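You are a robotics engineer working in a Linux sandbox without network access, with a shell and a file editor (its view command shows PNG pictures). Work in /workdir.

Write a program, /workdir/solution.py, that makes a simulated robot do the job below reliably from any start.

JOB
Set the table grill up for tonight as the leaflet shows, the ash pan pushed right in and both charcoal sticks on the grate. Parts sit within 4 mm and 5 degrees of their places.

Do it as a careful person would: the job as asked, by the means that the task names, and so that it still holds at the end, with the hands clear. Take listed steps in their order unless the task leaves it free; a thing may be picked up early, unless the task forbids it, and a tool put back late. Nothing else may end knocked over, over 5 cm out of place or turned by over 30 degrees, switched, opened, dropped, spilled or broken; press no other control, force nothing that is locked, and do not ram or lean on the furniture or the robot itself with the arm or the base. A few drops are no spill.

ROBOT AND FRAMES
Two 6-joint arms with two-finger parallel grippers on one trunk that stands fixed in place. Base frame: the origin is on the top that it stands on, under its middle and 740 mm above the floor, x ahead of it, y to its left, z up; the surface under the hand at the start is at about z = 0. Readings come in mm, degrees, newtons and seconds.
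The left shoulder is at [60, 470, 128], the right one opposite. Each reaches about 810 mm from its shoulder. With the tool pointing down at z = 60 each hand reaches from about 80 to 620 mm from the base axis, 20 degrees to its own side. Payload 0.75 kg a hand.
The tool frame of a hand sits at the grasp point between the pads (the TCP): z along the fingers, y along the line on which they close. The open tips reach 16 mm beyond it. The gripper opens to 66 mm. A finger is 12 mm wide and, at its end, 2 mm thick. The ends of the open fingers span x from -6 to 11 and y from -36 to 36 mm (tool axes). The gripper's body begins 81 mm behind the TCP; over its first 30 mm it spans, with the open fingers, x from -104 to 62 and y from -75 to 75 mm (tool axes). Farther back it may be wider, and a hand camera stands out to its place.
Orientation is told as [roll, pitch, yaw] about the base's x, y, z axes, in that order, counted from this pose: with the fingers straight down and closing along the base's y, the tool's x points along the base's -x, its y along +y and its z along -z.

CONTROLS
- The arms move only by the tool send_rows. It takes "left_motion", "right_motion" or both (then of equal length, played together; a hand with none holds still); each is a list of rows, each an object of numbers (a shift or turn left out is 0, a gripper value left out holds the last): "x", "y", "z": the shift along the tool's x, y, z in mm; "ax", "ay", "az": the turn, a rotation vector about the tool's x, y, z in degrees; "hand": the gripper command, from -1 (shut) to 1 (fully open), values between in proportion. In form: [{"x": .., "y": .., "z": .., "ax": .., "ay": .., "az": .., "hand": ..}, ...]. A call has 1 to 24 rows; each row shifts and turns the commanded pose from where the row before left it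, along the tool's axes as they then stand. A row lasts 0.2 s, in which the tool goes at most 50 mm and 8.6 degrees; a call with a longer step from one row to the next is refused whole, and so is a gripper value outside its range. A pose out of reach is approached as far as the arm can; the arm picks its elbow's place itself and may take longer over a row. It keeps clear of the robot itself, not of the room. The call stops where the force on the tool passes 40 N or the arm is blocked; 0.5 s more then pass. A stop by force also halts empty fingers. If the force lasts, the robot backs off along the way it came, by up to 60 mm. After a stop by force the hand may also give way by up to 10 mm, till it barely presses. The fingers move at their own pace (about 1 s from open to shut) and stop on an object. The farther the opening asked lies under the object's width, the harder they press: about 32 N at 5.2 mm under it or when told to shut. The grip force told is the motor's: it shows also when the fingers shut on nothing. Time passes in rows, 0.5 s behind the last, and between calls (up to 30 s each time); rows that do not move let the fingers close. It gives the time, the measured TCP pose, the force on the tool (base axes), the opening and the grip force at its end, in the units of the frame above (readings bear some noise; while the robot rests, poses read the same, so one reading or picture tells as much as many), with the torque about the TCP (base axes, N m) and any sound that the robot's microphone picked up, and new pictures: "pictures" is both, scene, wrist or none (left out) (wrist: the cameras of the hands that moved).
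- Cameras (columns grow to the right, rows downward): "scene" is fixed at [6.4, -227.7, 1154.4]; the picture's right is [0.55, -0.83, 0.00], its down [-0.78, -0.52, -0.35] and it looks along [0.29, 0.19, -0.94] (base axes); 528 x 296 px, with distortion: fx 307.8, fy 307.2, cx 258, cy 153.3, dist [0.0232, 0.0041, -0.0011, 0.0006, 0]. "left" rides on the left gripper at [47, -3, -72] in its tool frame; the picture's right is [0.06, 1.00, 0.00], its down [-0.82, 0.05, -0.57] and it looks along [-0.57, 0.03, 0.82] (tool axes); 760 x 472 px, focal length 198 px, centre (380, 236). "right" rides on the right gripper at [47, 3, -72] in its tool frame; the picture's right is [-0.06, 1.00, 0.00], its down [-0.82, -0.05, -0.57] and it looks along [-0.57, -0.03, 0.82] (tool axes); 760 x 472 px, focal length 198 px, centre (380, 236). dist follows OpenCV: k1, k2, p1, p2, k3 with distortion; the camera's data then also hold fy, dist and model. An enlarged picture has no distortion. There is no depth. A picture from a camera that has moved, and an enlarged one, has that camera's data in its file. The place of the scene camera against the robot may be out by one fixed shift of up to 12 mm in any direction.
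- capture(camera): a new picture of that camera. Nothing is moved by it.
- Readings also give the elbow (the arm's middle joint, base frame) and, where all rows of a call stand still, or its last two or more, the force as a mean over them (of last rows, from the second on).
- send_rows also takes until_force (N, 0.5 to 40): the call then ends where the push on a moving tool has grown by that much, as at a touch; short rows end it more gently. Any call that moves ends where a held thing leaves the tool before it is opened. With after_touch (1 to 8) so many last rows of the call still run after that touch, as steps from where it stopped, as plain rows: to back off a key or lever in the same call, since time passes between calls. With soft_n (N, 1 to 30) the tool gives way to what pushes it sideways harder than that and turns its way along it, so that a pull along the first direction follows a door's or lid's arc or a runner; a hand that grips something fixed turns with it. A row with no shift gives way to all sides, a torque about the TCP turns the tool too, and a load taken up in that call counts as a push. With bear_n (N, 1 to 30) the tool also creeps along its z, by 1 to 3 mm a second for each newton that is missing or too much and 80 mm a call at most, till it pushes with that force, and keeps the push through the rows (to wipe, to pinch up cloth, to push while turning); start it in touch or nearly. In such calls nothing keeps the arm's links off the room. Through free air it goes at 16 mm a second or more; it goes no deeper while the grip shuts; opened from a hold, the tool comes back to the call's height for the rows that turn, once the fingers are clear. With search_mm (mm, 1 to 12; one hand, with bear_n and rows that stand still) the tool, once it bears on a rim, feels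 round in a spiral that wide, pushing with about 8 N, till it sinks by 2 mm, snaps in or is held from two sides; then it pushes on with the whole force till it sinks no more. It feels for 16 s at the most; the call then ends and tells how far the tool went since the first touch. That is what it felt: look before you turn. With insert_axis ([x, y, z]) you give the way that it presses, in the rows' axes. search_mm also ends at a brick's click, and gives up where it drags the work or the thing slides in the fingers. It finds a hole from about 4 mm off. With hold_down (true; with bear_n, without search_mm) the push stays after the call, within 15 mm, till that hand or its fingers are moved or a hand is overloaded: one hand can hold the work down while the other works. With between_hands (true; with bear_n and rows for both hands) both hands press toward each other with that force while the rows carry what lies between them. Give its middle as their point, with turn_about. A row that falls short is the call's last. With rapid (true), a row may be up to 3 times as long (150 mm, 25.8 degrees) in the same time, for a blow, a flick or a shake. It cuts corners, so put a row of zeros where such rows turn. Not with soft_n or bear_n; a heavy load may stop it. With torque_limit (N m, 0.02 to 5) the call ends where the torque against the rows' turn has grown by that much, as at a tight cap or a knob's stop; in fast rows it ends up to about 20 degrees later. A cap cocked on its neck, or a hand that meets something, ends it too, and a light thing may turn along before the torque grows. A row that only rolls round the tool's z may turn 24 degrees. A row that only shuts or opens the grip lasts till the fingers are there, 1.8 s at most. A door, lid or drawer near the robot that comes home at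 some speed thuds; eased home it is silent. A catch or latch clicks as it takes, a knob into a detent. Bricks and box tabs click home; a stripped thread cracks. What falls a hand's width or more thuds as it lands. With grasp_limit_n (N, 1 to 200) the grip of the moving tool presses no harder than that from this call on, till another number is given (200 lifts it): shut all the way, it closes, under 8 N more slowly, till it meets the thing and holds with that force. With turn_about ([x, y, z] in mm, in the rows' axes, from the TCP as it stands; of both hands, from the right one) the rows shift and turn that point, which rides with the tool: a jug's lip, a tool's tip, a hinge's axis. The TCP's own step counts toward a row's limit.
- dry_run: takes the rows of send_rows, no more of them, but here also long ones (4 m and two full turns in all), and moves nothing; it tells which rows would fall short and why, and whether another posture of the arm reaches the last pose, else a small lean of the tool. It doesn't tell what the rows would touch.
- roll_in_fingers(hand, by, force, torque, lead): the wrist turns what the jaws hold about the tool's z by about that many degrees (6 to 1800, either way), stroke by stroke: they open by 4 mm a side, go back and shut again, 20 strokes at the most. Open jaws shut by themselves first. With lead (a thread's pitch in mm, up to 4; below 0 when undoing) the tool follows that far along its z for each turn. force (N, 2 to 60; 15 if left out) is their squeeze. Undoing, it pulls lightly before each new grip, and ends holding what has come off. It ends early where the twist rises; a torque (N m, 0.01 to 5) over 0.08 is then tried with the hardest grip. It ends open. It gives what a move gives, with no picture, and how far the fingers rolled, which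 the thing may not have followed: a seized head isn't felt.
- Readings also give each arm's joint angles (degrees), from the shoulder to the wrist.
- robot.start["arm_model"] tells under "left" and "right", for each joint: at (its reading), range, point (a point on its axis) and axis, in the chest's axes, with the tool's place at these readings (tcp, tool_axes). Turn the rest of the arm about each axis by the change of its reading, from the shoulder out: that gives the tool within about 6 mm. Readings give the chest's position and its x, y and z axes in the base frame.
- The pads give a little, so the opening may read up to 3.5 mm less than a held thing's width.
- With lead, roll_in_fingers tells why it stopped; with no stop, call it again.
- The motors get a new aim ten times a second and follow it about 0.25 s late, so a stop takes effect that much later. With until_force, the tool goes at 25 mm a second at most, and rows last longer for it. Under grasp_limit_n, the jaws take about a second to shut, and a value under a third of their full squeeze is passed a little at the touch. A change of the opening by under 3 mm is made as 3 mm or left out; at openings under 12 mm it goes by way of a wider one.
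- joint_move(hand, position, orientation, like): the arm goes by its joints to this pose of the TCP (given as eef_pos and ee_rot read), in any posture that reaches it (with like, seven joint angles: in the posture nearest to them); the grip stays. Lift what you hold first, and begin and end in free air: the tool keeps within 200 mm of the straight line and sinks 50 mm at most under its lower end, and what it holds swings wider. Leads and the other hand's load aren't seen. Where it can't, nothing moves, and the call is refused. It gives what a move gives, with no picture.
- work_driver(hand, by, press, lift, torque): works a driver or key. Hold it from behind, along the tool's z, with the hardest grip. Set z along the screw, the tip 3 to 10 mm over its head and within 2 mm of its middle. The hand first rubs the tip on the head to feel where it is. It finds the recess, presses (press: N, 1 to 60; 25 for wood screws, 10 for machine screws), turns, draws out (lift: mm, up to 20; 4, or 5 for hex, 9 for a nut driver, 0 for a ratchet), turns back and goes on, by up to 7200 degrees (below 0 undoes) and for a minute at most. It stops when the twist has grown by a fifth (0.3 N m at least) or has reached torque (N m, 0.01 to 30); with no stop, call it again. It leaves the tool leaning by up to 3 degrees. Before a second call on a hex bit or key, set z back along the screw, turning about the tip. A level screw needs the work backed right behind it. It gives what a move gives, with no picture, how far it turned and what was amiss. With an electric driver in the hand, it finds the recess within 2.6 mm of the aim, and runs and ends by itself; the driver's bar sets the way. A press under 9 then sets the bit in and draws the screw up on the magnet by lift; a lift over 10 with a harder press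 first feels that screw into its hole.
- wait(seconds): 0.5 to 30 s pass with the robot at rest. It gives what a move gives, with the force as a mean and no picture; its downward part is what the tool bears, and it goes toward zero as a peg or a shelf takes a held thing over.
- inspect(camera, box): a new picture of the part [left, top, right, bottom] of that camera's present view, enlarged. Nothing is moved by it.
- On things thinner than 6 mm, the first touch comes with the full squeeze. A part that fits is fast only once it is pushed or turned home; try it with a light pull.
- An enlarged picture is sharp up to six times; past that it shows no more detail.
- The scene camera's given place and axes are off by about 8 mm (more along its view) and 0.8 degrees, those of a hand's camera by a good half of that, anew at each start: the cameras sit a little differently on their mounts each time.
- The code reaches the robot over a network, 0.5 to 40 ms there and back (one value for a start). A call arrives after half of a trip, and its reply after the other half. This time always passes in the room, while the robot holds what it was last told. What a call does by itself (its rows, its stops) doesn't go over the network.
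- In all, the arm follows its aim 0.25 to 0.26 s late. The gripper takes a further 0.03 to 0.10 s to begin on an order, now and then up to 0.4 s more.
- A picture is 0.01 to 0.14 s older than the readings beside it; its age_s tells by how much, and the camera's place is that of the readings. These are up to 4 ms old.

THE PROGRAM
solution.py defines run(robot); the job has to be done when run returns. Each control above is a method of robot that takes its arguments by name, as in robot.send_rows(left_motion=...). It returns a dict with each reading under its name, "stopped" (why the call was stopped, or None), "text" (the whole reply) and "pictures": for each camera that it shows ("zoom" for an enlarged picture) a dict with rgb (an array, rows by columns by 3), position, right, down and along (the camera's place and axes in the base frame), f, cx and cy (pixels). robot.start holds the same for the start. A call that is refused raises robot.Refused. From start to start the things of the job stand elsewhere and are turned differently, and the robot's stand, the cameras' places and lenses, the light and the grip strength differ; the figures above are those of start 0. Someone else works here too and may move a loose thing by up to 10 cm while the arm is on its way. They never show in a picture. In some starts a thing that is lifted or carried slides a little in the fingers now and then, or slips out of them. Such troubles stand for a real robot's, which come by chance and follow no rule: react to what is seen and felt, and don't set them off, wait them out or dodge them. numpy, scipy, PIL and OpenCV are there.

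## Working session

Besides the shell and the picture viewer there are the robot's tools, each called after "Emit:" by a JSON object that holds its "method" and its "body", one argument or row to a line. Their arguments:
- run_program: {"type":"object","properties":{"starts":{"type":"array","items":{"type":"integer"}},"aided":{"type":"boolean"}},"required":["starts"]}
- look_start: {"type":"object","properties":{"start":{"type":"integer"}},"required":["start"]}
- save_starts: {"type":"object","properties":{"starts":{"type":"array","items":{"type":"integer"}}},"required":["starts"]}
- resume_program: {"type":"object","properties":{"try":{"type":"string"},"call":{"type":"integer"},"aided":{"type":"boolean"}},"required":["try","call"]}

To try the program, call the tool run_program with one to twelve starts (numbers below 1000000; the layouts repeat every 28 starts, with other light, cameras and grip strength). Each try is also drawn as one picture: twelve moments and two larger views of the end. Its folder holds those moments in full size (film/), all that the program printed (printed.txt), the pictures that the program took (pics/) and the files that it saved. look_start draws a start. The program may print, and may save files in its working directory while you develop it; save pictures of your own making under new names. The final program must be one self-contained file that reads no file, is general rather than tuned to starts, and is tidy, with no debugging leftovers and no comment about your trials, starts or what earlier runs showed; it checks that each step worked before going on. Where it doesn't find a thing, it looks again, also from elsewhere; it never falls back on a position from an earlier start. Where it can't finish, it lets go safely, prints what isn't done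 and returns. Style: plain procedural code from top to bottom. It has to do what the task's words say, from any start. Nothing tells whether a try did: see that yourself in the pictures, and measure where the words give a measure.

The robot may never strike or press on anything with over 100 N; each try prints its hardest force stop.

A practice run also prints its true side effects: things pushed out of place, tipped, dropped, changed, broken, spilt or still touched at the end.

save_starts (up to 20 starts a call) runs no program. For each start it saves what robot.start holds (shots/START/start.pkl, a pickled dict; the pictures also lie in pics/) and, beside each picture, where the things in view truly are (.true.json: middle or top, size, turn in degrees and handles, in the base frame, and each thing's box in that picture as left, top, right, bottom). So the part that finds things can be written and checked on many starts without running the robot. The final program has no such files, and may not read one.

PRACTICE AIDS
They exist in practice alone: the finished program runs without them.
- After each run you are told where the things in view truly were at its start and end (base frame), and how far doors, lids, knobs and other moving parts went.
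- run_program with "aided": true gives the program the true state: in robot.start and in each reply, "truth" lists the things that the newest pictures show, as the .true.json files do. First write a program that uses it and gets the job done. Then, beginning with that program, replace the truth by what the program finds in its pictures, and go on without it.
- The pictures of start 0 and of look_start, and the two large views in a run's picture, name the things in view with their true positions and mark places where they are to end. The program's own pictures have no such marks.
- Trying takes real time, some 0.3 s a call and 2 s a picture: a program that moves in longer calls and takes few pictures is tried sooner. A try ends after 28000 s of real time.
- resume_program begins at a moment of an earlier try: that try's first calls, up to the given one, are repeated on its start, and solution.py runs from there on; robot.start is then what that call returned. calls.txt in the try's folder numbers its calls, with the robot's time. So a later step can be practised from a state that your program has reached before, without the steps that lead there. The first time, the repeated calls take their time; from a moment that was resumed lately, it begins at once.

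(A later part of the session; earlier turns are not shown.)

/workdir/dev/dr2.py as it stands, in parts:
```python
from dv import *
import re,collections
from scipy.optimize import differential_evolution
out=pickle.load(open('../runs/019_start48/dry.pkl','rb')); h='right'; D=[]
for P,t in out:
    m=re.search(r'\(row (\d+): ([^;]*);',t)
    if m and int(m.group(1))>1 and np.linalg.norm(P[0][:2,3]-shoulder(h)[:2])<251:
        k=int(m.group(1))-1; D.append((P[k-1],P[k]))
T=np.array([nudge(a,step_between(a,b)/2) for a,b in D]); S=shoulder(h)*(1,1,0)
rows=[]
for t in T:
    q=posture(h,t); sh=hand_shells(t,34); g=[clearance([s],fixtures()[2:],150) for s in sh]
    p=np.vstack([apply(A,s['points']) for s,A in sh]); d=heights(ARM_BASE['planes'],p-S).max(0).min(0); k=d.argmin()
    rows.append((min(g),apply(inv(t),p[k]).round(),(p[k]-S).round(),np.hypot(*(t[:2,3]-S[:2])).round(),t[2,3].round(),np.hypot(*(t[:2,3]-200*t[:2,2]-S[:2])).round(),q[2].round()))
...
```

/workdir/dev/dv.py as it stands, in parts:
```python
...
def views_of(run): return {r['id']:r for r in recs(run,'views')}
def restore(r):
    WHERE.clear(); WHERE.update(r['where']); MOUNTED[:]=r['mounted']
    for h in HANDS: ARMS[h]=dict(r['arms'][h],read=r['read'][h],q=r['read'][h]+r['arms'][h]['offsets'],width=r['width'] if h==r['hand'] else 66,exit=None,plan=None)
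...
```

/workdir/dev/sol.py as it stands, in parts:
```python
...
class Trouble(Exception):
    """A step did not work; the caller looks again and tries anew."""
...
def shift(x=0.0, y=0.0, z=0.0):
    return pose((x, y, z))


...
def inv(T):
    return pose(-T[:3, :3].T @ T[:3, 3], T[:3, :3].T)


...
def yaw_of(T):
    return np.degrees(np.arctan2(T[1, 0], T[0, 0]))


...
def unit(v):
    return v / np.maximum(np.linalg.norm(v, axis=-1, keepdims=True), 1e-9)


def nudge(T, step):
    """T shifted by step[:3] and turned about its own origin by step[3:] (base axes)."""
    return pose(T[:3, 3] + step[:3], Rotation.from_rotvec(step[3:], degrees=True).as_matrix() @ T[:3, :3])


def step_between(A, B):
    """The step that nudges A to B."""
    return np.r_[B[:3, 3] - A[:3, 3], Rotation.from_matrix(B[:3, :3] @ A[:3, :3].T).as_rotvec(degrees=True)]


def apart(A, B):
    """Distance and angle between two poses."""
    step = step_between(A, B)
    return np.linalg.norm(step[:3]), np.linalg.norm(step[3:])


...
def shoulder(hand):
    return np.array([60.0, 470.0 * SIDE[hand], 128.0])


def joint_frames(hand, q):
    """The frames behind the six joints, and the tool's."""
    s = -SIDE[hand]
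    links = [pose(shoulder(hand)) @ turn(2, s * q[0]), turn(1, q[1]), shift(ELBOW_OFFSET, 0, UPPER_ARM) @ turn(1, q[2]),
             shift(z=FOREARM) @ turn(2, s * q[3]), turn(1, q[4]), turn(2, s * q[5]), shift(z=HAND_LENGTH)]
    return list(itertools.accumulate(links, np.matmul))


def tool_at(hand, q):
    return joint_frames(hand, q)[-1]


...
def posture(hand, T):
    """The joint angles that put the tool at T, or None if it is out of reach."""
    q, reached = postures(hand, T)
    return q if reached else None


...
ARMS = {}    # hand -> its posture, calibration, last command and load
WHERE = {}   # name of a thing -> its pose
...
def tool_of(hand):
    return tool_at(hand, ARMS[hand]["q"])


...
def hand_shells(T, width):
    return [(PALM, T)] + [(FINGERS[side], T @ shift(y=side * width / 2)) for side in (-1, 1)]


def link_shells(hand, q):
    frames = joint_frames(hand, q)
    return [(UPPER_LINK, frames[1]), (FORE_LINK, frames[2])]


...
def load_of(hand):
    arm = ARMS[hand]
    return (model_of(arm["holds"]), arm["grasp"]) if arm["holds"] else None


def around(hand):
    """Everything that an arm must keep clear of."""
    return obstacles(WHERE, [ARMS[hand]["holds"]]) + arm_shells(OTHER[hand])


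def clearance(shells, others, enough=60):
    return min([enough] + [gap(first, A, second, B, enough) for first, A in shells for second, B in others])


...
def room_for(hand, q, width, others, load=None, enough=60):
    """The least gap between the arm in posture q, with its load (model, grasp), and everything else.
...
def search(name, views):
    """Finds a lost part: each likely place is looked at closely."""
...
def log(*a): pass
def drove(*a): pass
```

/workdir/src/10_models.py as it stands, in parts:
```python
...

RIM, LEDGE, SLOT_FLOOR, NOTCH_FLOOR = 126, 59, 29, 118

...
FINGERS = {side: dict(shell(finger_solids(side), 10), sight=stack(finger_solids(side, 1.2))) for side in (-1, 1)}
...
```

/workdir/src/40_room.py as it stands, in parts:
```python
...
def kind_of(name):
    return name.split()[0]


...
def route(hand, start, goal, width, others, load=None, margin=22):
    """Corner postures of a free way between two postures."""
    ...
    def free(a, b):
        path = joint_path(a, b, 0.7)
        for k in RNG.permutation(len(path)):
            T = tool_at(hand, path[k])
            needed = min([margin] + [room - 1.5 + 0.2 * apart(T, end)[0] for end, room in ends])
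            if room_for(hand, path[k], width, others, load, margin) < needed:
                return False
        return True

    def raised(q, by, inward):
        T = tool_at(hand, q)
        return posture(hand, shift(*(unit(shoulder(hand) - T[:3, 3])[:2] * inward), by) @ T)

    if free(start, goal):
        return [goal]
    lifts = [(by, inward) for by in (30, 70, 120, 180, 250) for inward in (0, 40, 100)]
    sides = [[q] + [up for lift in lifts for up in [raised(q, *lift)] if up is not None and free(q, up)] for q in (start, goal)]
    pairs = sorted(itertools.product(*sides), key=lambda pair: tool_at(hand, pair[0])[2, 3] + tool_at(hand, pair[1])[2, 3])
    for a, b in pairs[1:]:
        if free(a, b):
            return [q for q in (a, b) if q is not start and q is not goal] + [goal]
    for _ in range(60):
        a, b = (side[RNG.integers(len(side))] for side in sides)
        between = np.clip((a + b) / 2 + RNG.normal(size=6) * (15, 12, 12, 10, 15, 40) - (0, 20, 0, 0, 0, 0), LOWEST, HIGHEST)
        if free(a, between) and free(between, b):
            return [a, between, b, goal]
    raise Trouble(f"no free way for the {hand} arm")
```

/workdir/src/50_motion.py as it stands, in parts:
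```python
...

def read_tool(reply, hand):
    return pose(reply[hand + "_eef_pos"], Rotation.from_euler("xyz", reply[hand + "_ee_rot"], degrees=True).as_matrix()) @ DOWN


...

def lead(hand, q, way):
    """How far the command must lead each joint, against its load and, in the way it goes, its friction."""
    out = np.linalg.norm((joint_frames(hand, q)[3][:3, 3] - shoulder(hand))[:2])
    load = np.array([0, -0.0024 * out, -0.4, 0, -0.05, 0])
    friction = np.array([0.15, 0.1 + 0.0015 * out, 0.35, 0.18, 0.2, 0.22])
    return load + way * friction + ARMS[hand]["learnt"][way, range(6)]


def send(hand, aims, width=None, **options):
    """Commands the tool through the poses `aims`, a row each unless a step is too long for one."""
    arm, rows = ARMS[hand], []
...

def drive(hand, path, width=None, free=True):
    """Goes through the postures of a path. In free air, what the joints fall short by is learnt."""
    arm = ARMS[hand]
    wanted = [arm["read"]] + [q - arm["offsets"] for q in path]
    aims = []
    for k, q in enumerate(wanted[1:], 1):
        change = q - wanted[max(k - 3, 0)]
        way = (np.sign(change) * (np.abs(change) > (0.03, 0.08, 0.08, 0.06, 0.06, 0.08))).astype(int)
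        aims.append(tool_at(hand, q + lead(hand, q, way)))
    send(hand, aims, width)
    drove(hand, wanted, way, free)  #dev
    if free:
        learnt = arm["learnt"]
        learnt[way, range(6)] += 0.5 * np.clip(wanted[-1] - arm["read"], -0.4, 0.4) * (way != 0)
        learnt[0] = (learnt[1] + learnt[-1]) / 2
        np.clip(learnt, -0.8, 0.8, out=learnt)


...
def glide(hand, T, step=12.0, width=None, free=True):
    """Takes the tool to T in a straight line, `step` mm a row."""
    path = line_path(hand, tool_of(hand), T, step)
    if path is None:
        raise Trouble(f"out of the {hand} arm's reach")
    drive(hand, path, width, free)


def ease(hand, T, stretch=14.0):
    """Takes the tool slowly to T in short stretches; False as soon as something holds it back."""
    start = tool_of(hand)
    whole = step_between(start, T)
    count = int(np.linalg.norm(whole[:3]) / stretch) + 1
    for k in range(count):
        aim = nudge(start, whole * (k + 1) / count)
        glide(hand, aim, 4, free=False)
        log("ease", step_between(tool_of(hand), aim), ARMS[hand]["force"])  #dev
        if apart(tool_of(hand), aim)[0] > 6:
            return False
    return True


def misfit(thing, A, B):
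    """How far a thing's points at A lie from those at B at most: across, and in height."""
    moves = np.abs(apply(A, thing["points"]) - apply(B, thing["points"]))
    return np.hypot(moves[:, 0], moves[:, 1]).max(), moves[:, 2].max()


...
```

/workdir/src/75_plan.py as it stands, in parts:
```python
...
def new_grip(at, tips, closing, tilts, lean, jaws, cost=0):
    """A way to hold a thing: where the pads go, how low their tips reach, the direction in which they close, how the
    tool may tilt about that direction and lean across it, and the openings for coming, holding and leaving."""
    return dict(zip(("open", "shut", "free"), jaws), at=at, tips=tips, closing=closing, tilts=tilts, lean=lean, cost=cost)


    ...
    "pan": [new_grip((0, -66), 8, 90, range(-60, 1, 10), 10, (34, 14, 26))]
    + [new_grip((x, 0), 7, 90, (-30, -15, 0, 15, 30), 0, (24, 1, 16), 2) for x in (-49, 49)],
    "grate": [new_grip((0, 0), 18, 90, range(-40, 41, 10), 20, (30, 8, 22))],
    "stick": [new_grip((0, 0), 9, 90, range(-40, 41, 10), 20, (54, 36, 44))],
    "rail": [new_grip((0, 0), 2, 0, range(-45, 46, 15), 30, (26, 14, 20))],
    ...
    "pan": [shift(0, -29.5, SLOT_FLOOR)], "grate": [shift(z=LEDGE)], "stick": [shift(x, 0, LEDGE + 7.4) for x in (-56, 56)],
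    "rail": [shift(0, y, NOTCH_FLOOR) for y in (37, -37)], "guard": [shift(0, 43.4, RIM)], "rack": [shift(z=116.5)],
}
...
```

```bash
cd /workdir && ls runs/021_start63 runs/021_start63/film | head -50; cat runs/021_start63/printed.txt; wc -l runs/021_start63/log.txt; cat dev/dr7.py
```

```text
runs/021_start63:
calls.txt
drives.pkl
end.pkl
film
film.png
fits.pkl
log.txt
pics
printed.txt
solution.py
views.pkl

runs/021_start63/film:
00_0s.png
01_44s.png
02_91s.png
03_159s.png
04_224s.png
05_320s.png
06_448s.png
07_628s.png
08_866s.png
09_1013s.png
10_1189s.png
11_1310s.png
Trying again: no free way for the right arm.
Trying again: no free way for the right arm.
Trying again: no free way for the right arm.
Trying again: the grate caught on its way in.
Trying again: the right arm was stopped in row 6 (right hand): the held thing left the tool; the commanded pose is now the measured one.
Trying again: the right arm was stopped in row 4 (right hand): the held thing left the tool; the commanded pose is now the measured one.
Trying again: the rack is not where it should be.
Trying again: the rack is not where it should be.
The grill is set up.
480 runs/021_start63/log.txt
from dr4 import *
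W={'grate':.45,'guard':.15,'rail':.12,'rack':.12,'stick':.08,'pan':.05}
def base(r,mode):
    w=W[kind_of(r['holds'])] if r['holds'] else 0
    g=np.zeros(6); g[1]=(0.94*r['te'][1]+2.06*r['tw'][1]); g[2]=1.55*r['tw'][2]
    if mode: g[3:5]=3*r['th'][3:5]
    g=g*(1+w)
    return g+r['way']*(np.array([.16,.17,.33,.14,.18,.2])+np.array([0,.56,.22,0,0,0])*abs(g))
def run(gain,ql,mode=1,cl=.4):
    E=[]
    for key in sorted({(r['run'],r['hand']) for r in R}):
        S=[r for r in R if (r['run'],r['hand'])==key and r['holds']!='body']; L=np.zeros((3,6))
        for r in S:
            s=r['way']; L*=np.exp(-np.abs(r['q']-r['start'])/ql)
            moved=s*(r['read']-r['start'])>0.15
            err=np.where(s!=0,r['need']-base(r,mode)-L[s,range(6)],0)
            if r['rows']<8 and not r['free'] and np.abs(r['q']-r['start']).max()>1.5:
                d=jacobian(r['hand'],r['q'])@np.where(moved,err,0); E.append([np.hypot(*d[:2]),abs(d[2])])
            L[s,range(6)]+=gain*np.clip(err,-cl,cl)*moved
    E=np.array(E); print(gain,ql,mode,'across p50/90/98',np.percentile(E[:,0],[50,90,98]),'z',np.percentile(E[:,1],[50,90,98]))
run(0,1); run(0,1,0)
for gain in (.2,.35,.5):
    for ql in (10,40,1e4): run(gain,ql)
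run(.35,40,0)
# residual structure
S=[r for r in R if r['run'].endswith('57') and r['hand']=='left' and r['way'][0]*(r['read'][0]-r['start'][0])>.3]
a=np.array([(r['q'][0],r['need'][0]*r['way'][0],r['way'][0],abs(r['q'][0]-r['start'][0])/r['rows']) for r in S]); 
for lo,hi in ((0,.2),(.2,.5),(.5,1),(1,5)): m=(a[:,3]>lo)&(a[:,3]<=hi); print(lo,hi,m.sum(),a[m,1].mean(),a[m,1].std())
```

View /workdir/start0/pics/000_scene.png

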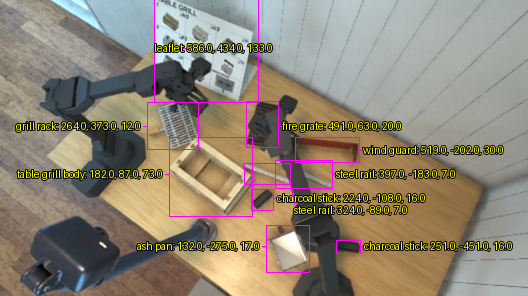

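```bash
cd /workdir && cat dev/dr4.py | head -40; grep -n -E "TROUBLE|plan|aside" runs/021_start63/log.txt | head -60
```

```text
from dv import *
import glob
def recs(f):
    f=open(f,'rb')
    while True:
        try: yield pickle.load(f)
        except EOFError: return
R=[dict(r,run=p.split('/')[-2]) for p in sorted(glob.glob('/workdir/runs/%s*/drives.pkl'%sys.argv[1])) for r in recs(p)]
kinds=['pan','grate','stick','rail','guard','rack']
for r in R:
    h=r['hand']; F=joint_frames(h,r['q']); J=jacobian(h,r['q'])
    tq=lambda p:np.array([np.cross(J[3:,j],p-F[j][:3,3])[2]/1000 for j in range(6)])
    w=F[3][:3,3]; t=F[6][:3,3]; e=F[2][:3,3]
    r['te']=tq(e); r['tw']=tq(w); r['th']=tq(w+0.45*(t-w)); r['tl']=tq(apply(F[6]@inv(r['grasp']),MODELS[kind_of(r['holds'])]['middle'])) if r['holds'] else np.zeros(6)
    r['need']=r['lead']+r['q']-r['read']
def fit(X,Y):
    X=np.array(X);Y=np.array(Y); w=np.ones(len(Y))
    for _ in range(8):
        b=np.linalg.solve(X.T@(X*w[:,None])+1e-4*np.eye(X.shape[1]),X.T@(w*Y)); res=Y-X@b; w=1/(1+(res/0.1)**2)
    return b,res
if __name__=='__main__':
  for j in (0,1,2,4):
    for run in sorted({r['run'] for r in R})[1:5]:
      for h in HANDS:
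        S=[r for r in R if r['run']==run and r['hand']==h and not r['holds'] and r['way'][j] and abs(r['q'][j]-r['start'][j])>0.7]
        if len(S)<30: continue
        X=[[1,r['te'][j]*(j==1),r['tw'][j]*(j in(1,2)),r['th'][j]*(j>2),r['way'][j],r['way'][j]*abs(r['th'][j]), r['way'][j]*(r['rows']>8)] for r in S]
        b,res=fit(X,[r['need'][j] for r in S]); print(j,run,h[0],len(S),b,'mad %.3f p90 %.3f'%(np.median(abs(res)),np.percentile(abs(res),90)))
9:43 t125 aside pan ('right', (-49, 0), array([ 0.,  0., -1.]), array([ 234.2, -330.2]))
22:63 t183 plan pan right [ 0.   0.2 -1. ]
58:104 t242 aside grate ('left', (0, 0), array([-0. , -0.2, -1. ]), array([201.7,  31.2]))
69:126 t280 plan grate right [ 0.   0.2 -1. ]
77:140 t308 TROUBLE no free way for the right arm
78:142 t310 TROUBLE no free way for the right arm
79:144 t312 TROUBLE no free way for the right arm
99:179 t392 plan grate right [ 0.  0. -1.]
111:196 t426 TROUBLE the grate caught on its way in
131:230 t506 plan grate right [ 0.  0. -1.]
141:240 t526 TROUBLE the right arm was stopped in row 6 (right hand): the held thing left the tool; the commanded pose is now the measured one
157:265 t590 plan grate right [ 0.  0. -1.]
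187:301 t638 plan stick 1 right [ 0.  0. -1.]
211:330 t683 plan stick 2 right [-0.1  0.2 -1. ]
236:361 t734 plan rail 1 right [ 0.  0. -1.]
245:372 t751 TROUBLE the right arm was stopped in row 4 (right hand): the held thing left the tool; the commanded pose is now the measured one
255:397 t808 plan rail 1 right [ 0.  0. -1.]
278:423 t846 plan rail 2 right [ 0.3  0.  -1. ]
304:459 t902 plan guard right [ 0.5  0.1 -0.9]
325:489 t946 aside rack ('left', (0, -6), array([ 0.,  0., -1.]), array([174.3,  75.2]))
336:513 t990 plan rack right [ 0.   0.2 -1. ]
373:556 t1062 TROUBLE the rack is not where it should be
378:584 t1139 plan rack right [ 0.   0.2 -1. ]
403:612 t1174 TROUBLE the rack is not where it should be
408:644 t1256 plan rack right [ 0.   0.2 -1. ]
```

```bash
cd /workdir && sed -n 58,135p runs/021_start63/log.txt | cut -c1-170; echo ......; sed -n 336,480p runs/021_start63/log.txt | grep -E "down|sits|TROUBLE|check|cpu" | cut -c1-170
```

```text
104 t242 aside grate ('left', (0, 0), array([-0. , -0.2, -1. ]), array([201.7,  31.2]))
107 t252 observe grate #31 0.84/0.75/594 [ 0.  -0.5  0.6  0.2  0.1  0.1]
109 t254 observe grate #32 0.85/0.74/553 [-0.4 -0.4  0.2  0.1 -0.  -0. ]
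110 t256 ease [-0.7  0.8 -0.4  0.1  0.1 -0.1] [ 1.7 -1.7  5.5]
111 t257 ease [-1.1  1.  -1.   0.1  0.2 -0.2] [ 1.9 -2.2  4.6]
112 t258 observe grate #33 0.80/0.76/465 [ 0.3 -0.  -0.4 -0.1 -0.2  0. ]
113 t259 shut grate [-1.1 -1.   1.1] 7.7
116 t263 load grate #34 0.75/0.73/470 [-0.3  0.2  0.  -0.4  0.1  0. ]
119 t272 load grate #35 0.74/0.64/494 [-0.   0.1 -6.3 -0.3  0.3  0. ]
121 t275 ease [-0.2 -0.5 -3.3 -0.2 -0.  -0.1] [-0.8  2.2 10. ]
126 t280 observe grate #36 0.82/0.72/588 [0.2 1.8 1.3 0.  0.  0.1]
126 t280 plan grate right [ 0.   0.2 -1. ]
131 t297 observe grate #37 0.86/0.80/603 [ 0.2  1.2  0.  -0.4  0.   0. ]
133 t299 observe grate #38 0.85/0.79/547 [-0.1  0.2  0.  -0.1 -0.   0. ]
134 t300 ease [ 0.3  0.   1.  -0.1  0.1  0. ] [0.8 2.  4.9]
135 t302 ease [ 1.6 -0.9  0.1 -0.3  0.2 -0. ] [0.7 2.7 4.6]
136 t303 observe grate #39 0.79/0.74/453 [-0.3  0.1 -0.5 -0.  -0.1  0.1]
137 t304 shut grate [-0.6  1.5 -0.8] 7.7
140 t308 load grate #40 0.77/0.71/473 [-0.2 -0.3  0.1  0.2 -0.  -0.1]
140 t308 TROUBLE no free way for the right arm
142 t310 TROUBLE no free way for the right arm
144 t312 TROUBLE no free way for the right arm
149 t324 load grate #41 0.74/0.61/491 [-0.1 -0.3 -4.8  0.1  0.5 -0.1]
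151 t327 ease [-0.2 -0.8 -3.1  0.1  0.1 -0.1] [ 2.2  4.3 11.8]
156 t332 observe grate #42 0.84/0.74/589 [-1.  -0.4  1.4 -0.4 -0.   0.2]
179 t392 observe body #50 0.88/0.85/794 [ 0.2  0.3 -0.5  0.2 -0.2 -0.1]
179 t392 observe body #45 0.92/0.90/735 [-0.8  0.3  0.2 -0.1 -0.1 -0.1]
179 t392 observe grate #50 0.88/0.83/619 [-0.3 -0.8 -0.1 -0.   0.  -0.3]
179 t392 observe grate #46 0.84/0.81/589 [-0.8 -1.6 -0.8  0.1 -0.3 -0.2]
179 t392 observe stick 1 #47 0.88/0.63/183 [ 1.   1.3 -0.6 -0.   0.  -0.1]
179 t392 observe stick 1 #49 0.87/0.75/191 [ 0.7  0.  -0.7 -0.1  0.   0.5]
179 t392 observe stick 2 #43 0.73/0.73/171 [ 0.9 -1.7  0.2  0.1 -0.  -1. ]
179 t392 observe stick 2 #47 0.85/0.76/44 [-0.2 -0.1  0.  -0.   0.   0.5]
179 t392 observe rail 1 #47 0.96/0.88/228 [ 1.9  0.6 -0.1 -0.1 -0.  -0. ]
179 t392 observe rail 1 #49 0.90/0.86/164 [ 1.4 -0.7  0.4 -0.2 -0.  -0.1]
179 t392 observe rail 2 #47 0.84/0.76/228 [ 2.3  0.9 -0.1 -0.2  0.  -0.2]
179 t392 observe rail 2 #50 0.86/0.81/162 [ 0.1  0.7  0.  -0.2  0.1 -0.1]
179 t392 observe guard #48 0.76/0.73/404 [-0.6 -1.5  0.7  0.4  0.1  0. ]
179 t392 observe guard #50 0.77/0.68/346 [ 0.4 -1.   0.8 -0.  -0.2 -0.3]
179 t392 observe rack #43 0.89/0.48/595 [ 0.1 -0.1  0.3 -0.4  0.2 -0.1]
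179 t392 observe rack #45 0.88/0.63/503 [-0.5 -0.5 -0.6  0.1  0.1 -0.1]
179 t392 plan grate right [ 0.  0. -1.]
182 t404 observe grate #51 0.85/0.78/579 [-0.2 -0.1 -0.3 -0.1  0.1  0.1]
182 t404 observe stick 1 #51 0.81/0.62/149 [-1.6  1.  -1.6 -0.1 -0.1  0.4]
184 t407 observe grate #52 0.84/0.78/520 [ 0.2  0.5  0.   0.  -0.1  0. ]
186 t409 ease [-2.5 -0.2 -0.9 -0.1 -0.1 -0. ] [-0.2  3.5  4.7]
187 t410 ease [-1.1 -1.  -0.7 -0.1 -0.   0. ] [0.4 3.  5.2]
188 t411 observe grate #53 0.77/0.73/442 [ 0.   0.1 -0.  -0.   0.1  0. ]
189 t412 shut grate [ 1.2 -0.7  0.3] 7.7
192 t416 load grate #54 0.77/0.68/435 [-0.2  0.1  0.4  0.5  0.2 -0.2]
194 t423 load grate #55 0.76/0.62/435 [ 0.  -0.  -0.   0.1 -0.   0. ]
194 t423 observe body #55 0.85/0.75/147 [-0.7  0.1  0.1  0.   0.   0. ]
196 t426 ease [-0.8 -1.4  6.2  0.4 -0.1  0. ] [16.5 21.2  0.9]
196 t426 TROUBLE the grate caught on its way in
202 t438 load grate #56 0.82/0.83/436 [ 0.   0.  -0.2 -0.  -0.1 -0.1]
204 t442 ease [-1.5 -1.4 -2.9 -0.3  0.2  0.2] [ 0.9 -0.1 14.3]
209 t447 observe grate #57 0.87/0.74/549 [-1.3  1.7  1.4 -0.   0.1 -0.2]
230 t506 observe body #65 0.90/0.88/708 [ 0.5 -0.4 -0.2 -0.  -0.1  0.1]
230 t506 observe body #61 0.87/0.83/772 [ 1.4  0.   0.   0.  -0.2 -0. ]
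230 t506 observe grate #64 0.84/0.79/652 [ 1.3  0.1 -0.1 -0.  -0.  -0. ]
230 t506 observe grate #62 0.85/0.81/600 [ 0.2 -1.1 -0.3  0.  -0.  -0. ]
230 t506 observe stick 1 #64 0.92/0.88/191 [-0.4 -1.4 -1.1  0.   0.   0.6]
230 t506 observe stick 1 #62 0.91/0.70/136 [0.1 0.6 0.1 0.1 0.  0.4]
230 t506 observe stick 2 #61 0.74/0.72/191 [ 1.  -1.2 -0.9  0.2 -0.1  0. ]
230 t506 observe stick 2 #62 0.92/0.90/134 [-0.1  0.  -0.5 -0.1 -0.1 -0.2]
230 t506 observe rail 1 #64 0.75/0.62/225 [-0.3 -1.3  0.1 -0.1 -0.  -0. ]
230 t506 observe rail 1 #62 0.94/0.86/228 [ 2.9 -0.1 -0.7 -0.3  0.1 -0.1]
230 t506 observe rail 2 #62 0.78/0.68/228 [ 2.4  0.3 -0.4 -0.1  0.1 -0.3]
230 t506 observe rail 2 #64 0.83/0.76/147 [ 0.8 -1.1  0.3 -0.2 -0.   0. ]
230 t506 observe guard #63 0.77/0.72/374 [-0.6 -1.9  1.2  0.   0.  -0.1]
230 t506 observe guard #59 0.84/0.74/342 [ 1.4  0.3  0.2  0.1 -0.1 -0.2]
230 t506 observe rack #60 0.85/0.63/651 [-1.2 -0.2 -0.1  0.1  0.1  0.1]
230 t506 observe rack #61 0.92/0.91/256 [ 0.1  0.4  0.4  0.1  0.  -0.1]
230 t506 plan grate right [ 0.  0. -1.]
232 t514 observe grate #66 0.88/0.78/563 [ 0.2 -0.2  0.  -0.1 -0.   0. ]
232 t514 observe stick 1 #66 0.94/0.94/56 [ 1.2 -0.5 -0.5  0.   0.  -0.1]
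232 t514 observe rail 1 #66 0.79/0.69/109 [ 1.2 -0.7  0.7 -0.1 -0.  -0. ]
234 t517 observe grate #67 0.87/0.76/517 [-0.1 -0.  -0.1  0.1  0.1 -0.1]
......
539 t1038 down rack [ 0.2 -0.6 -3.7  0.2 -0.6 -0.3] [1.2 5. ]
542 t1042 down rack [-0.2 -0.1 -3.4  0.7 -0.6  0.3] [1.2 5.1]
545 t1047 down rack [ 2.7 -0.1 -3.6  0.7 -0.4 -0.5] [3.2 5.1]
548 t1051 down rack [-1.1 -1.5 -3.1 -0.2 -0.2  0.2] [2.1 3.6]
554 t1058 sits rack [ 0.5 -0.8 -3.4 -0.1  0.4  0. ]
556 t1062 sits rack [ 0.9 -0.2 -3.6 -0.1  0.3 -0.3]
556 t1062 TROUBLE the rack is not where it should be
604 t1164 down rack [ 0.5 -1.2 -3.3 -0.4 -0.1  0.1] [1.4 3.9]
610 t1171 sits rack [ 1.4 -0.8 -3.2 -0.1  0.2 -0.1]
612 t1174 sits rack [ 2.  -0.1 -3.1  0.1 -0.1  0. ]
612 t1174 TROUBLE the rack is not where it should be
664 t1280 down rack [-0.8 -0.5 -3.1 -0.  -0.1  0.5] [2.  3.3]
670 t1287 sits rack [-0.6 -0.  -3.1  0.1  0.1  0.3]
674 t1296 sits pan [-0.7  0.6 -0.2 -0.1 -0.1  0.1]
674 t1296 sits pan [-0.4 -1.9 -0.8  0.2 -0.1 -0.5]
674 t1296 check pan [np.True_, np.True_]
674 t1296 sits grate [-0.9 -0.1  0.5  0.1  0.  -0.2]
674 t1296 check grate [np.True_]
674 t1296 sits stick 1 [-1.4  0.2 -0.1  0.   0.   1. ]
674 t1296 check stick 1 [np.True_]
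674 t1296 sits stick 2 [-0.6 -1.5 -0.6  0.  -0.2 -0. ]
674 t1296 sits stick 2 [ 1.9 -0.2 -0.3 -0.   0.1  0.6]
674 t1296 check stick 2 [np.False_, np.True_]
674 t1296 sits rail 1 [-0.5 -1.2  0.6  0.   0.   0.1]
674 t1296 sits rail 1 [ 0.2  0.1  0.6  0.   0.1 -0.3]
674 t1296 check rail 1 [np.True_, np.True_]
674 t1296 sits rail 2 [ 1.4  0.   1.2  0.1  0.1 -0.1]
674 t1296 sits rail 2 [ 1.6 -1.3  0.1  0.1 -0.1  0.2]
674 t1296 check rail 2 [np.True_, np.True_]
674 t1296 sits guard [ 0.   0.7  1.  -0.2  0.6 -0.4]
674 t1296 sits guard [-0.3 -0.8  0.1  0.   0.1  0.1]
674 t1296 check guard [np.True_, np.True_]
674 t1296 sits rack [ 0.1  0.8 -3.3  0.3  0.4  0.2]
674 t1296 sits rack [-0.2 -0.4 -3.9 -0.3  0.2  0.4]
674 t1296 check rack [np.False_, np.False_]
679 t1310 cpu 133.626183717
```

```bash
cd /workdir/dev && export OMP_NUM_THREADS=1 OPENBLAS_NUM_THREADS=1 && cat > rt1.py <<'EOF'
from dv import *
V=views_of('021_start63'); r=V[40]; restore(r)
hand='right'; arm=ARMS[hand]; arm['width']=7.7
print({k:(T[:3,3].round(),round(yaw_of(T))) for k,T in WHERE.items()})
others=around(hand); load=load_of(hand)
q=arm['q']; T=tool_of(hand); print(T[:3,3],q)
for by in (0,10,30,50,70,120,180):
    p=posture(hand,shift(z=by)@T)
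    if p is None: print(by,None); continue
    Tt=tool_at(hand,p); links=link_shells(hand,p); moving=hand_shells(Tt,7.7)+[(load[0],Tt@inv(load[1]))]
    print(by,p,room_for(hand,p,7.7,others,load),[ (round(float(clearance(moving,[o])),0),round(float(clearance(links[1:],[o])),0)) for o in others])
EOF
python3 rt1.py
```

```text
{'body': (array([388., -81.,   0.]), -12), 'leaflet': (array([635., 320.,   0.]), -91), 'pan': (array([ 382., -109.,   29.]), -12), 'grate': (array([197.,  32.,  49.]), 47), 'rack': (array([246., 286.,  -0.]), -79), 'rail 1': (array([ 348., -340.,   -0.]), 87), 'rail 2': (array([ 421., -349.,   -0.]), 88), 'stick 1': (array([ 133., -193.,    0.]), 91), 'stick 2': (array([ 217., -552.,   -0.]), -1), 'guard': (array([ 527., -364.,    0.]), -113)}
[195.97  33.34  82.98] [ 71.61  33.68  68.71   8.89  74.42 -67.32]
0 [ 71.61  33.68  68.71   8.89  74.42 -67.32] 14.143944587636495 [(40.0, 60.0), (60.0, 60.0), (60.0, 60.0), (17.0, 60.0), (60.0, 60.0), (60.0, 60.0), (36.0, 60.0), (60.0, 60.0), (60.0, 60.0), (60.0, 60.0), (60.0, 60.0), (60.0, 60.0), (60.0, 60.0), (60.0, 60.0), (60.0, 60.0), (60.0, 60.0), (60.0, 60.0)]
10 [ 71.61  33.23  67.54   8.83  76.02 -67.07] 17.143944587636554 [(40.0, 60.0), (60.0, 60.0), (60.0, 60.0), (18.0, 60.0), (60.0, 60.0), (60.0, 60.0), (38.0, 60.0), (60.0, 60.0), (60.0, 60.0), (60.0, 60.0), (60.0, 60.0), (60.0, 60.0), (60.0, 60.0), (60.0, 60.0), (60.0, 60.0), (60.0, 60.0), (60.0, 60.0)]
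30 [ 71.61  32.51  64.92   8.72  79.33 -66.54] 18.343384 [(40.0, 60.0), (60.0, 60.0), (60.0, 60.0), (18.0, 60.0), (60.0, 60.0), (60.0, 60.0), (58.0, 60.0), (60.0, 60.0), (60.0, 60.0), (60.0, 60.0), (60.0, 60.0), (60.0, 60.0), (60.0, 60.0), (60.0, 60.0), (60.0, 60.0), (60.0, 60.0), (60.0, 60.0)]
50 [ 71.61  32.04  61.88   8.63  82.8  -66.01] 18.343384 [(40.0, 60.0), (60.0, 60.0), (60.0, 60.0), (18.0, 60.0), (60.0, 60.0), (60.0, 60.0), (60.0, 60.0), (60.0, 60.0), (60.0, 60.0), (60.0, 60.0), (60.0, 60.0), (60.0, 60.0), (60.0, 60.0), (60.0, 60.0), (60.0, 60.0), (60.0, 60.0), (60.0, 60.0)]
70 [ 71.61  31.86  58.36   8.58  86.45 -65.45] 18.343384 [(40.0, 60.0), (60.0, 60.0), (60.0, 60.0), (18.0, 60.0), (60.0, 60.0), (60.0, 60.0), (60.0, 60.0), (60.0, 60.0), (60.0, 60.0), (60.0, 60.0), (60.0, 60.0), (60.0, 60.0), (60.0, 60.0), (60.0, 60.0), (60.0, 60.0), (60.0, 60.0), (60.0, 60.0)]
120 [ 71.61  33.1   46.64   8.63  96.82 -63.89] 35.86277 [(58.0, 60.0), (60.0, 60.0), (60.0, 60.0), (36.0, 60.0), (60.0, 60.0), (60.0, 60.0), (60.0, 60.0), (60.0, 60.0), (60.0, 60.0), (60.0, 60.0), (60.0, 60.0), (60.0, 60.0), (60.0, 60.0), (60.0, 60.0), (60.0, 60.0), (60.0, 60.0), (60.0, 60.0)]
180 None
```

```bash
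cd /workdir && cp -r src /tmp/src_bak2 && python3 - <<'EOF'
import re
def sub(f, a, b, cnt=1):
    p='/workdir/src/'+f; s=open(p).read(); assert s.count(a)>=1, (f,a); open(p,'w').write(s.replace(a,b) if cnt==0 else s.replace(a,b,cnt))
def func(f, name, new):
    p='/workdir/src/'+f; s=open(p).read()
    m=re.search(r'^def %s\(.*?(?=^\n\n\S|\Z)'%name, s, re.S|re.M); assert m,(f,name)
    tail = '\n' if m.group(0).endswith('\n') else ''
    open(p,'w').write(s[:m.start()]+new.strip('\n')+'\n'+s[m.end():])
open('/workdir/dev/ed.py','w').write('''import re
def sub(f, a, b, cnt=1):
    p='/workdir/src/'+f; s=open(p).read(); assert s.count(a)>=1, (f,a); open(p,'w').write(s.replace(a,b) if cnt==0 else s.replace(a,b,cnt))
def func(f, name, new):
    p='/workdir/src/'+f; s=open(p).read()
    m=re.search(r'^def %s\\(.*?(?=^\\n\\n\\S|\\Z)'%name, s, re.S|re.M); assert m,(f,name)
    open(p,'w').write(s[:m.start()]+new.strip('\\n')+'\\n'+s[m.end():])
''')
func('50_motion.py','lead','''
def lead(hand, q, way):
    """How far the command must lead each joint, against its load and, in the way it goes, its friction."""
    arm, frames = ARMS[hand], joint_frames(hand, q)
    elbow, wrist = ((frames[k][:3, 3] - shoulder(hand)) @ frames[0][:3, 0] / 1000 for k in (2, 3))
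    weight = 1 + (HEAVINESS[kind_of(arm["holds"])] if arm["holds"] else 0)
    load = -weight * np.array([0, 0.94 * elbow + 2.06 * wrist, 1.55 * (wrist - elbow), 0, 0, 0])
    friction = np.array([0.16, 0.17, 0.33, 0.14, 0.18, 0.2]) + np.array([0, 0.56, 0.22, 0, 0, 0]) * np.abs(load)
    return load + way * friction + arm["learnt"][way, range(6)]
''')
sub('50_motion.py','def read_tool(','HEAVINESS = {"pan": 0.05, "grate": 0.45, "stick": 0.08, "rail": 0.12, "guard": 0.15, "rack": 0.12}   # what a load adds to the arm\'s sag\n\n\ndef read_tool(')
func('50_motion.py','drive','''
def drive(hand, path, width=None, free=True):
    """Goes through the postures of a path. In free air, what the joints fall short by is learnt."""
    arm = ARMS[hand]
    wanted, learnt, aims = [arm["read"]] + [q - arm["offsets"] for q in path], arm["learnt"], []
    learnt *= np.exp(-np.abs(wanted[-1] - wanted[0]) / 40)
    for k, q in enumerate(wanted[1:], 1):
        change = q - wanted[max(k - 3, 0)]
        way = (np.sign(change) * (np.abs(change) > (0.05, 0.08, 0.08, 0.06, 0.06, 0.08))).astype(int)
        aims.append(tool_at(hand, q + lead(hand, q, way)))
    send(hand, aims, width)
    drove(hand, wanted, way, free)  #dev
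    if free:
        learnt[way, range(6)] += (0.3 if len(path) > 1 else 0.5) * np.clip(wanted[-1] - arm["read"], -0.4, 0.4) * (way != 0)
        learnt[0] = (learnt[1] + learnt[-1]) / 2
        np.clip(learnt, -0.7, 0.7, out=learnt)
''')
func('50_motion.py','ease','''
def ease(hand, T, stretch=14.0):
    """Takes the tool slowly to T in short stretches; False as soon as something holds it back."""
    start = tool_of(hand)
    whole = step_between(start, T)
    count = int(np.linalg.norm(whole[:3]) / stretch) + 1
    for k in range(count):
        aim = nudge(start, whole * (k + 1) / count)
        for _ in range(3):
            glide(hand, aim, 4)
            log("ease", step_between(tool_of(hand), aim), ARMS[hand]["force"])  #dev
            if step_between(tool_of(hand), aim)[:3] @ unit(whole[:3]) < 5:
                break
        else:
            return False
    return True
''')
func('50_motion.py','settle','''
def settle(hand, T, limit, height=2.5):
    """Corrects the tool's pose in free air till its load, or else its fingers, are within limits of where T has them."""
    thing, grasp = load_of(hand) or (FINGERS[1], np.eye(4))
    for _ in range(4):
        if np.all(misfit(thing, tool_of(hand) @ inv(grasp), T @ inv(grasp)) < (limit, height)):
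            break
        glide(hand, T)
''')
sub('50_motion.py','return np.hypot(moves[:, 0], moves[:, 1]).max(), moves[:, 2].max()','return np.array([np.hypot(moves[:, 0], moves[:, 1]).max(), moves[:, 2].max()])')
# route
sub('40_room.py','room - 1.5 + 0.2 * apart(T, end)[0] for end','room - 2.5 + 0.2 * np.linalg.norm((T - end)[:2, 3]) for end')
sub('40_room.py','''    raise Trouble(f"no free way for the {hand} arm")''','''    if margin > 12:
        return route(hand, start, goal, width, others, load, 12)
    raise Trouble(f"no free way for the {hand} arm")''')
sub('40_room.py','for by in (30, 70, 120, 180, 250)','for by in (30, 70, 110, 150, 200, 250)')
# seats, grips
sub('10_models.py','126, 59, 29, 118','126, 59, 29, 117.3')
sub('75_plan.py','[shift(z=116.5)]','[shift(z=119)]')
sub('75_plan.py','''"stick": [new_grip((0, 0), 9, 90, range(-40, 41, 10), 20, (54, 36, 44))],''','''"stick": [new_grip((0, 0), 11, 90, range(-40, 41, 10), 0, (opening, 35, 44), cost) for opening, cost in ((50, 0), (44, 2))],''')
sub('75_plan.py','(24, 1, 16)','(24, 2, 16)')
EOF
grep -n "def lead" -A12 src/50_motion.py | head -30; python3 - <<'EOF'
import numpy as np
for t in (0,10,20,30,40):
    a=np.radians(t); print(t, 11+6*np.cos(a)+5*np.sin(a))
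EOF
```

```text
45:def lead(hand, q, way):
46-    """How far the command must lead each joint, against its load and, in the way it goes, its friction."""
47-    arm, frames = ARMS[hand], joint_frames(hand, q)
48-    elbow, wrist = ((frames[k][:3, 3] - shoulder(hand)) @ frames[0][:3, 0] / 1000 for k in (2, 3))
49-    weight = 1 + (HEAVINESS[kind_of(arm["holds"])] if arm["holds"] else 0)
50-    load = -weight * np.array([0, 0.94 * elbow + 2.06 * wrist, 1.55 * (wrist - elbow), 0, 0, 0])
51-    friction = np.array([0.16, 0.17, 0.33, 0.14, 0.18, 0.2]) + np.array([0, 0.56, 0.22, 0, 0, 0]) * np.abs(load)
52-    return load + way * friction + arm["learnt"][way, range(6)]
53-
54-
55-def send(hand, aims, width=None, **options):
56-    """Commands the tool through the poses `aims`, a row each unless a step is too long for one."""
57-    arm, rows = ARMS[hand], []
0 17.0
10 17.777087406407897
20 18.348256441343793
30 18.696152422706632
40 18.810204707146564
```

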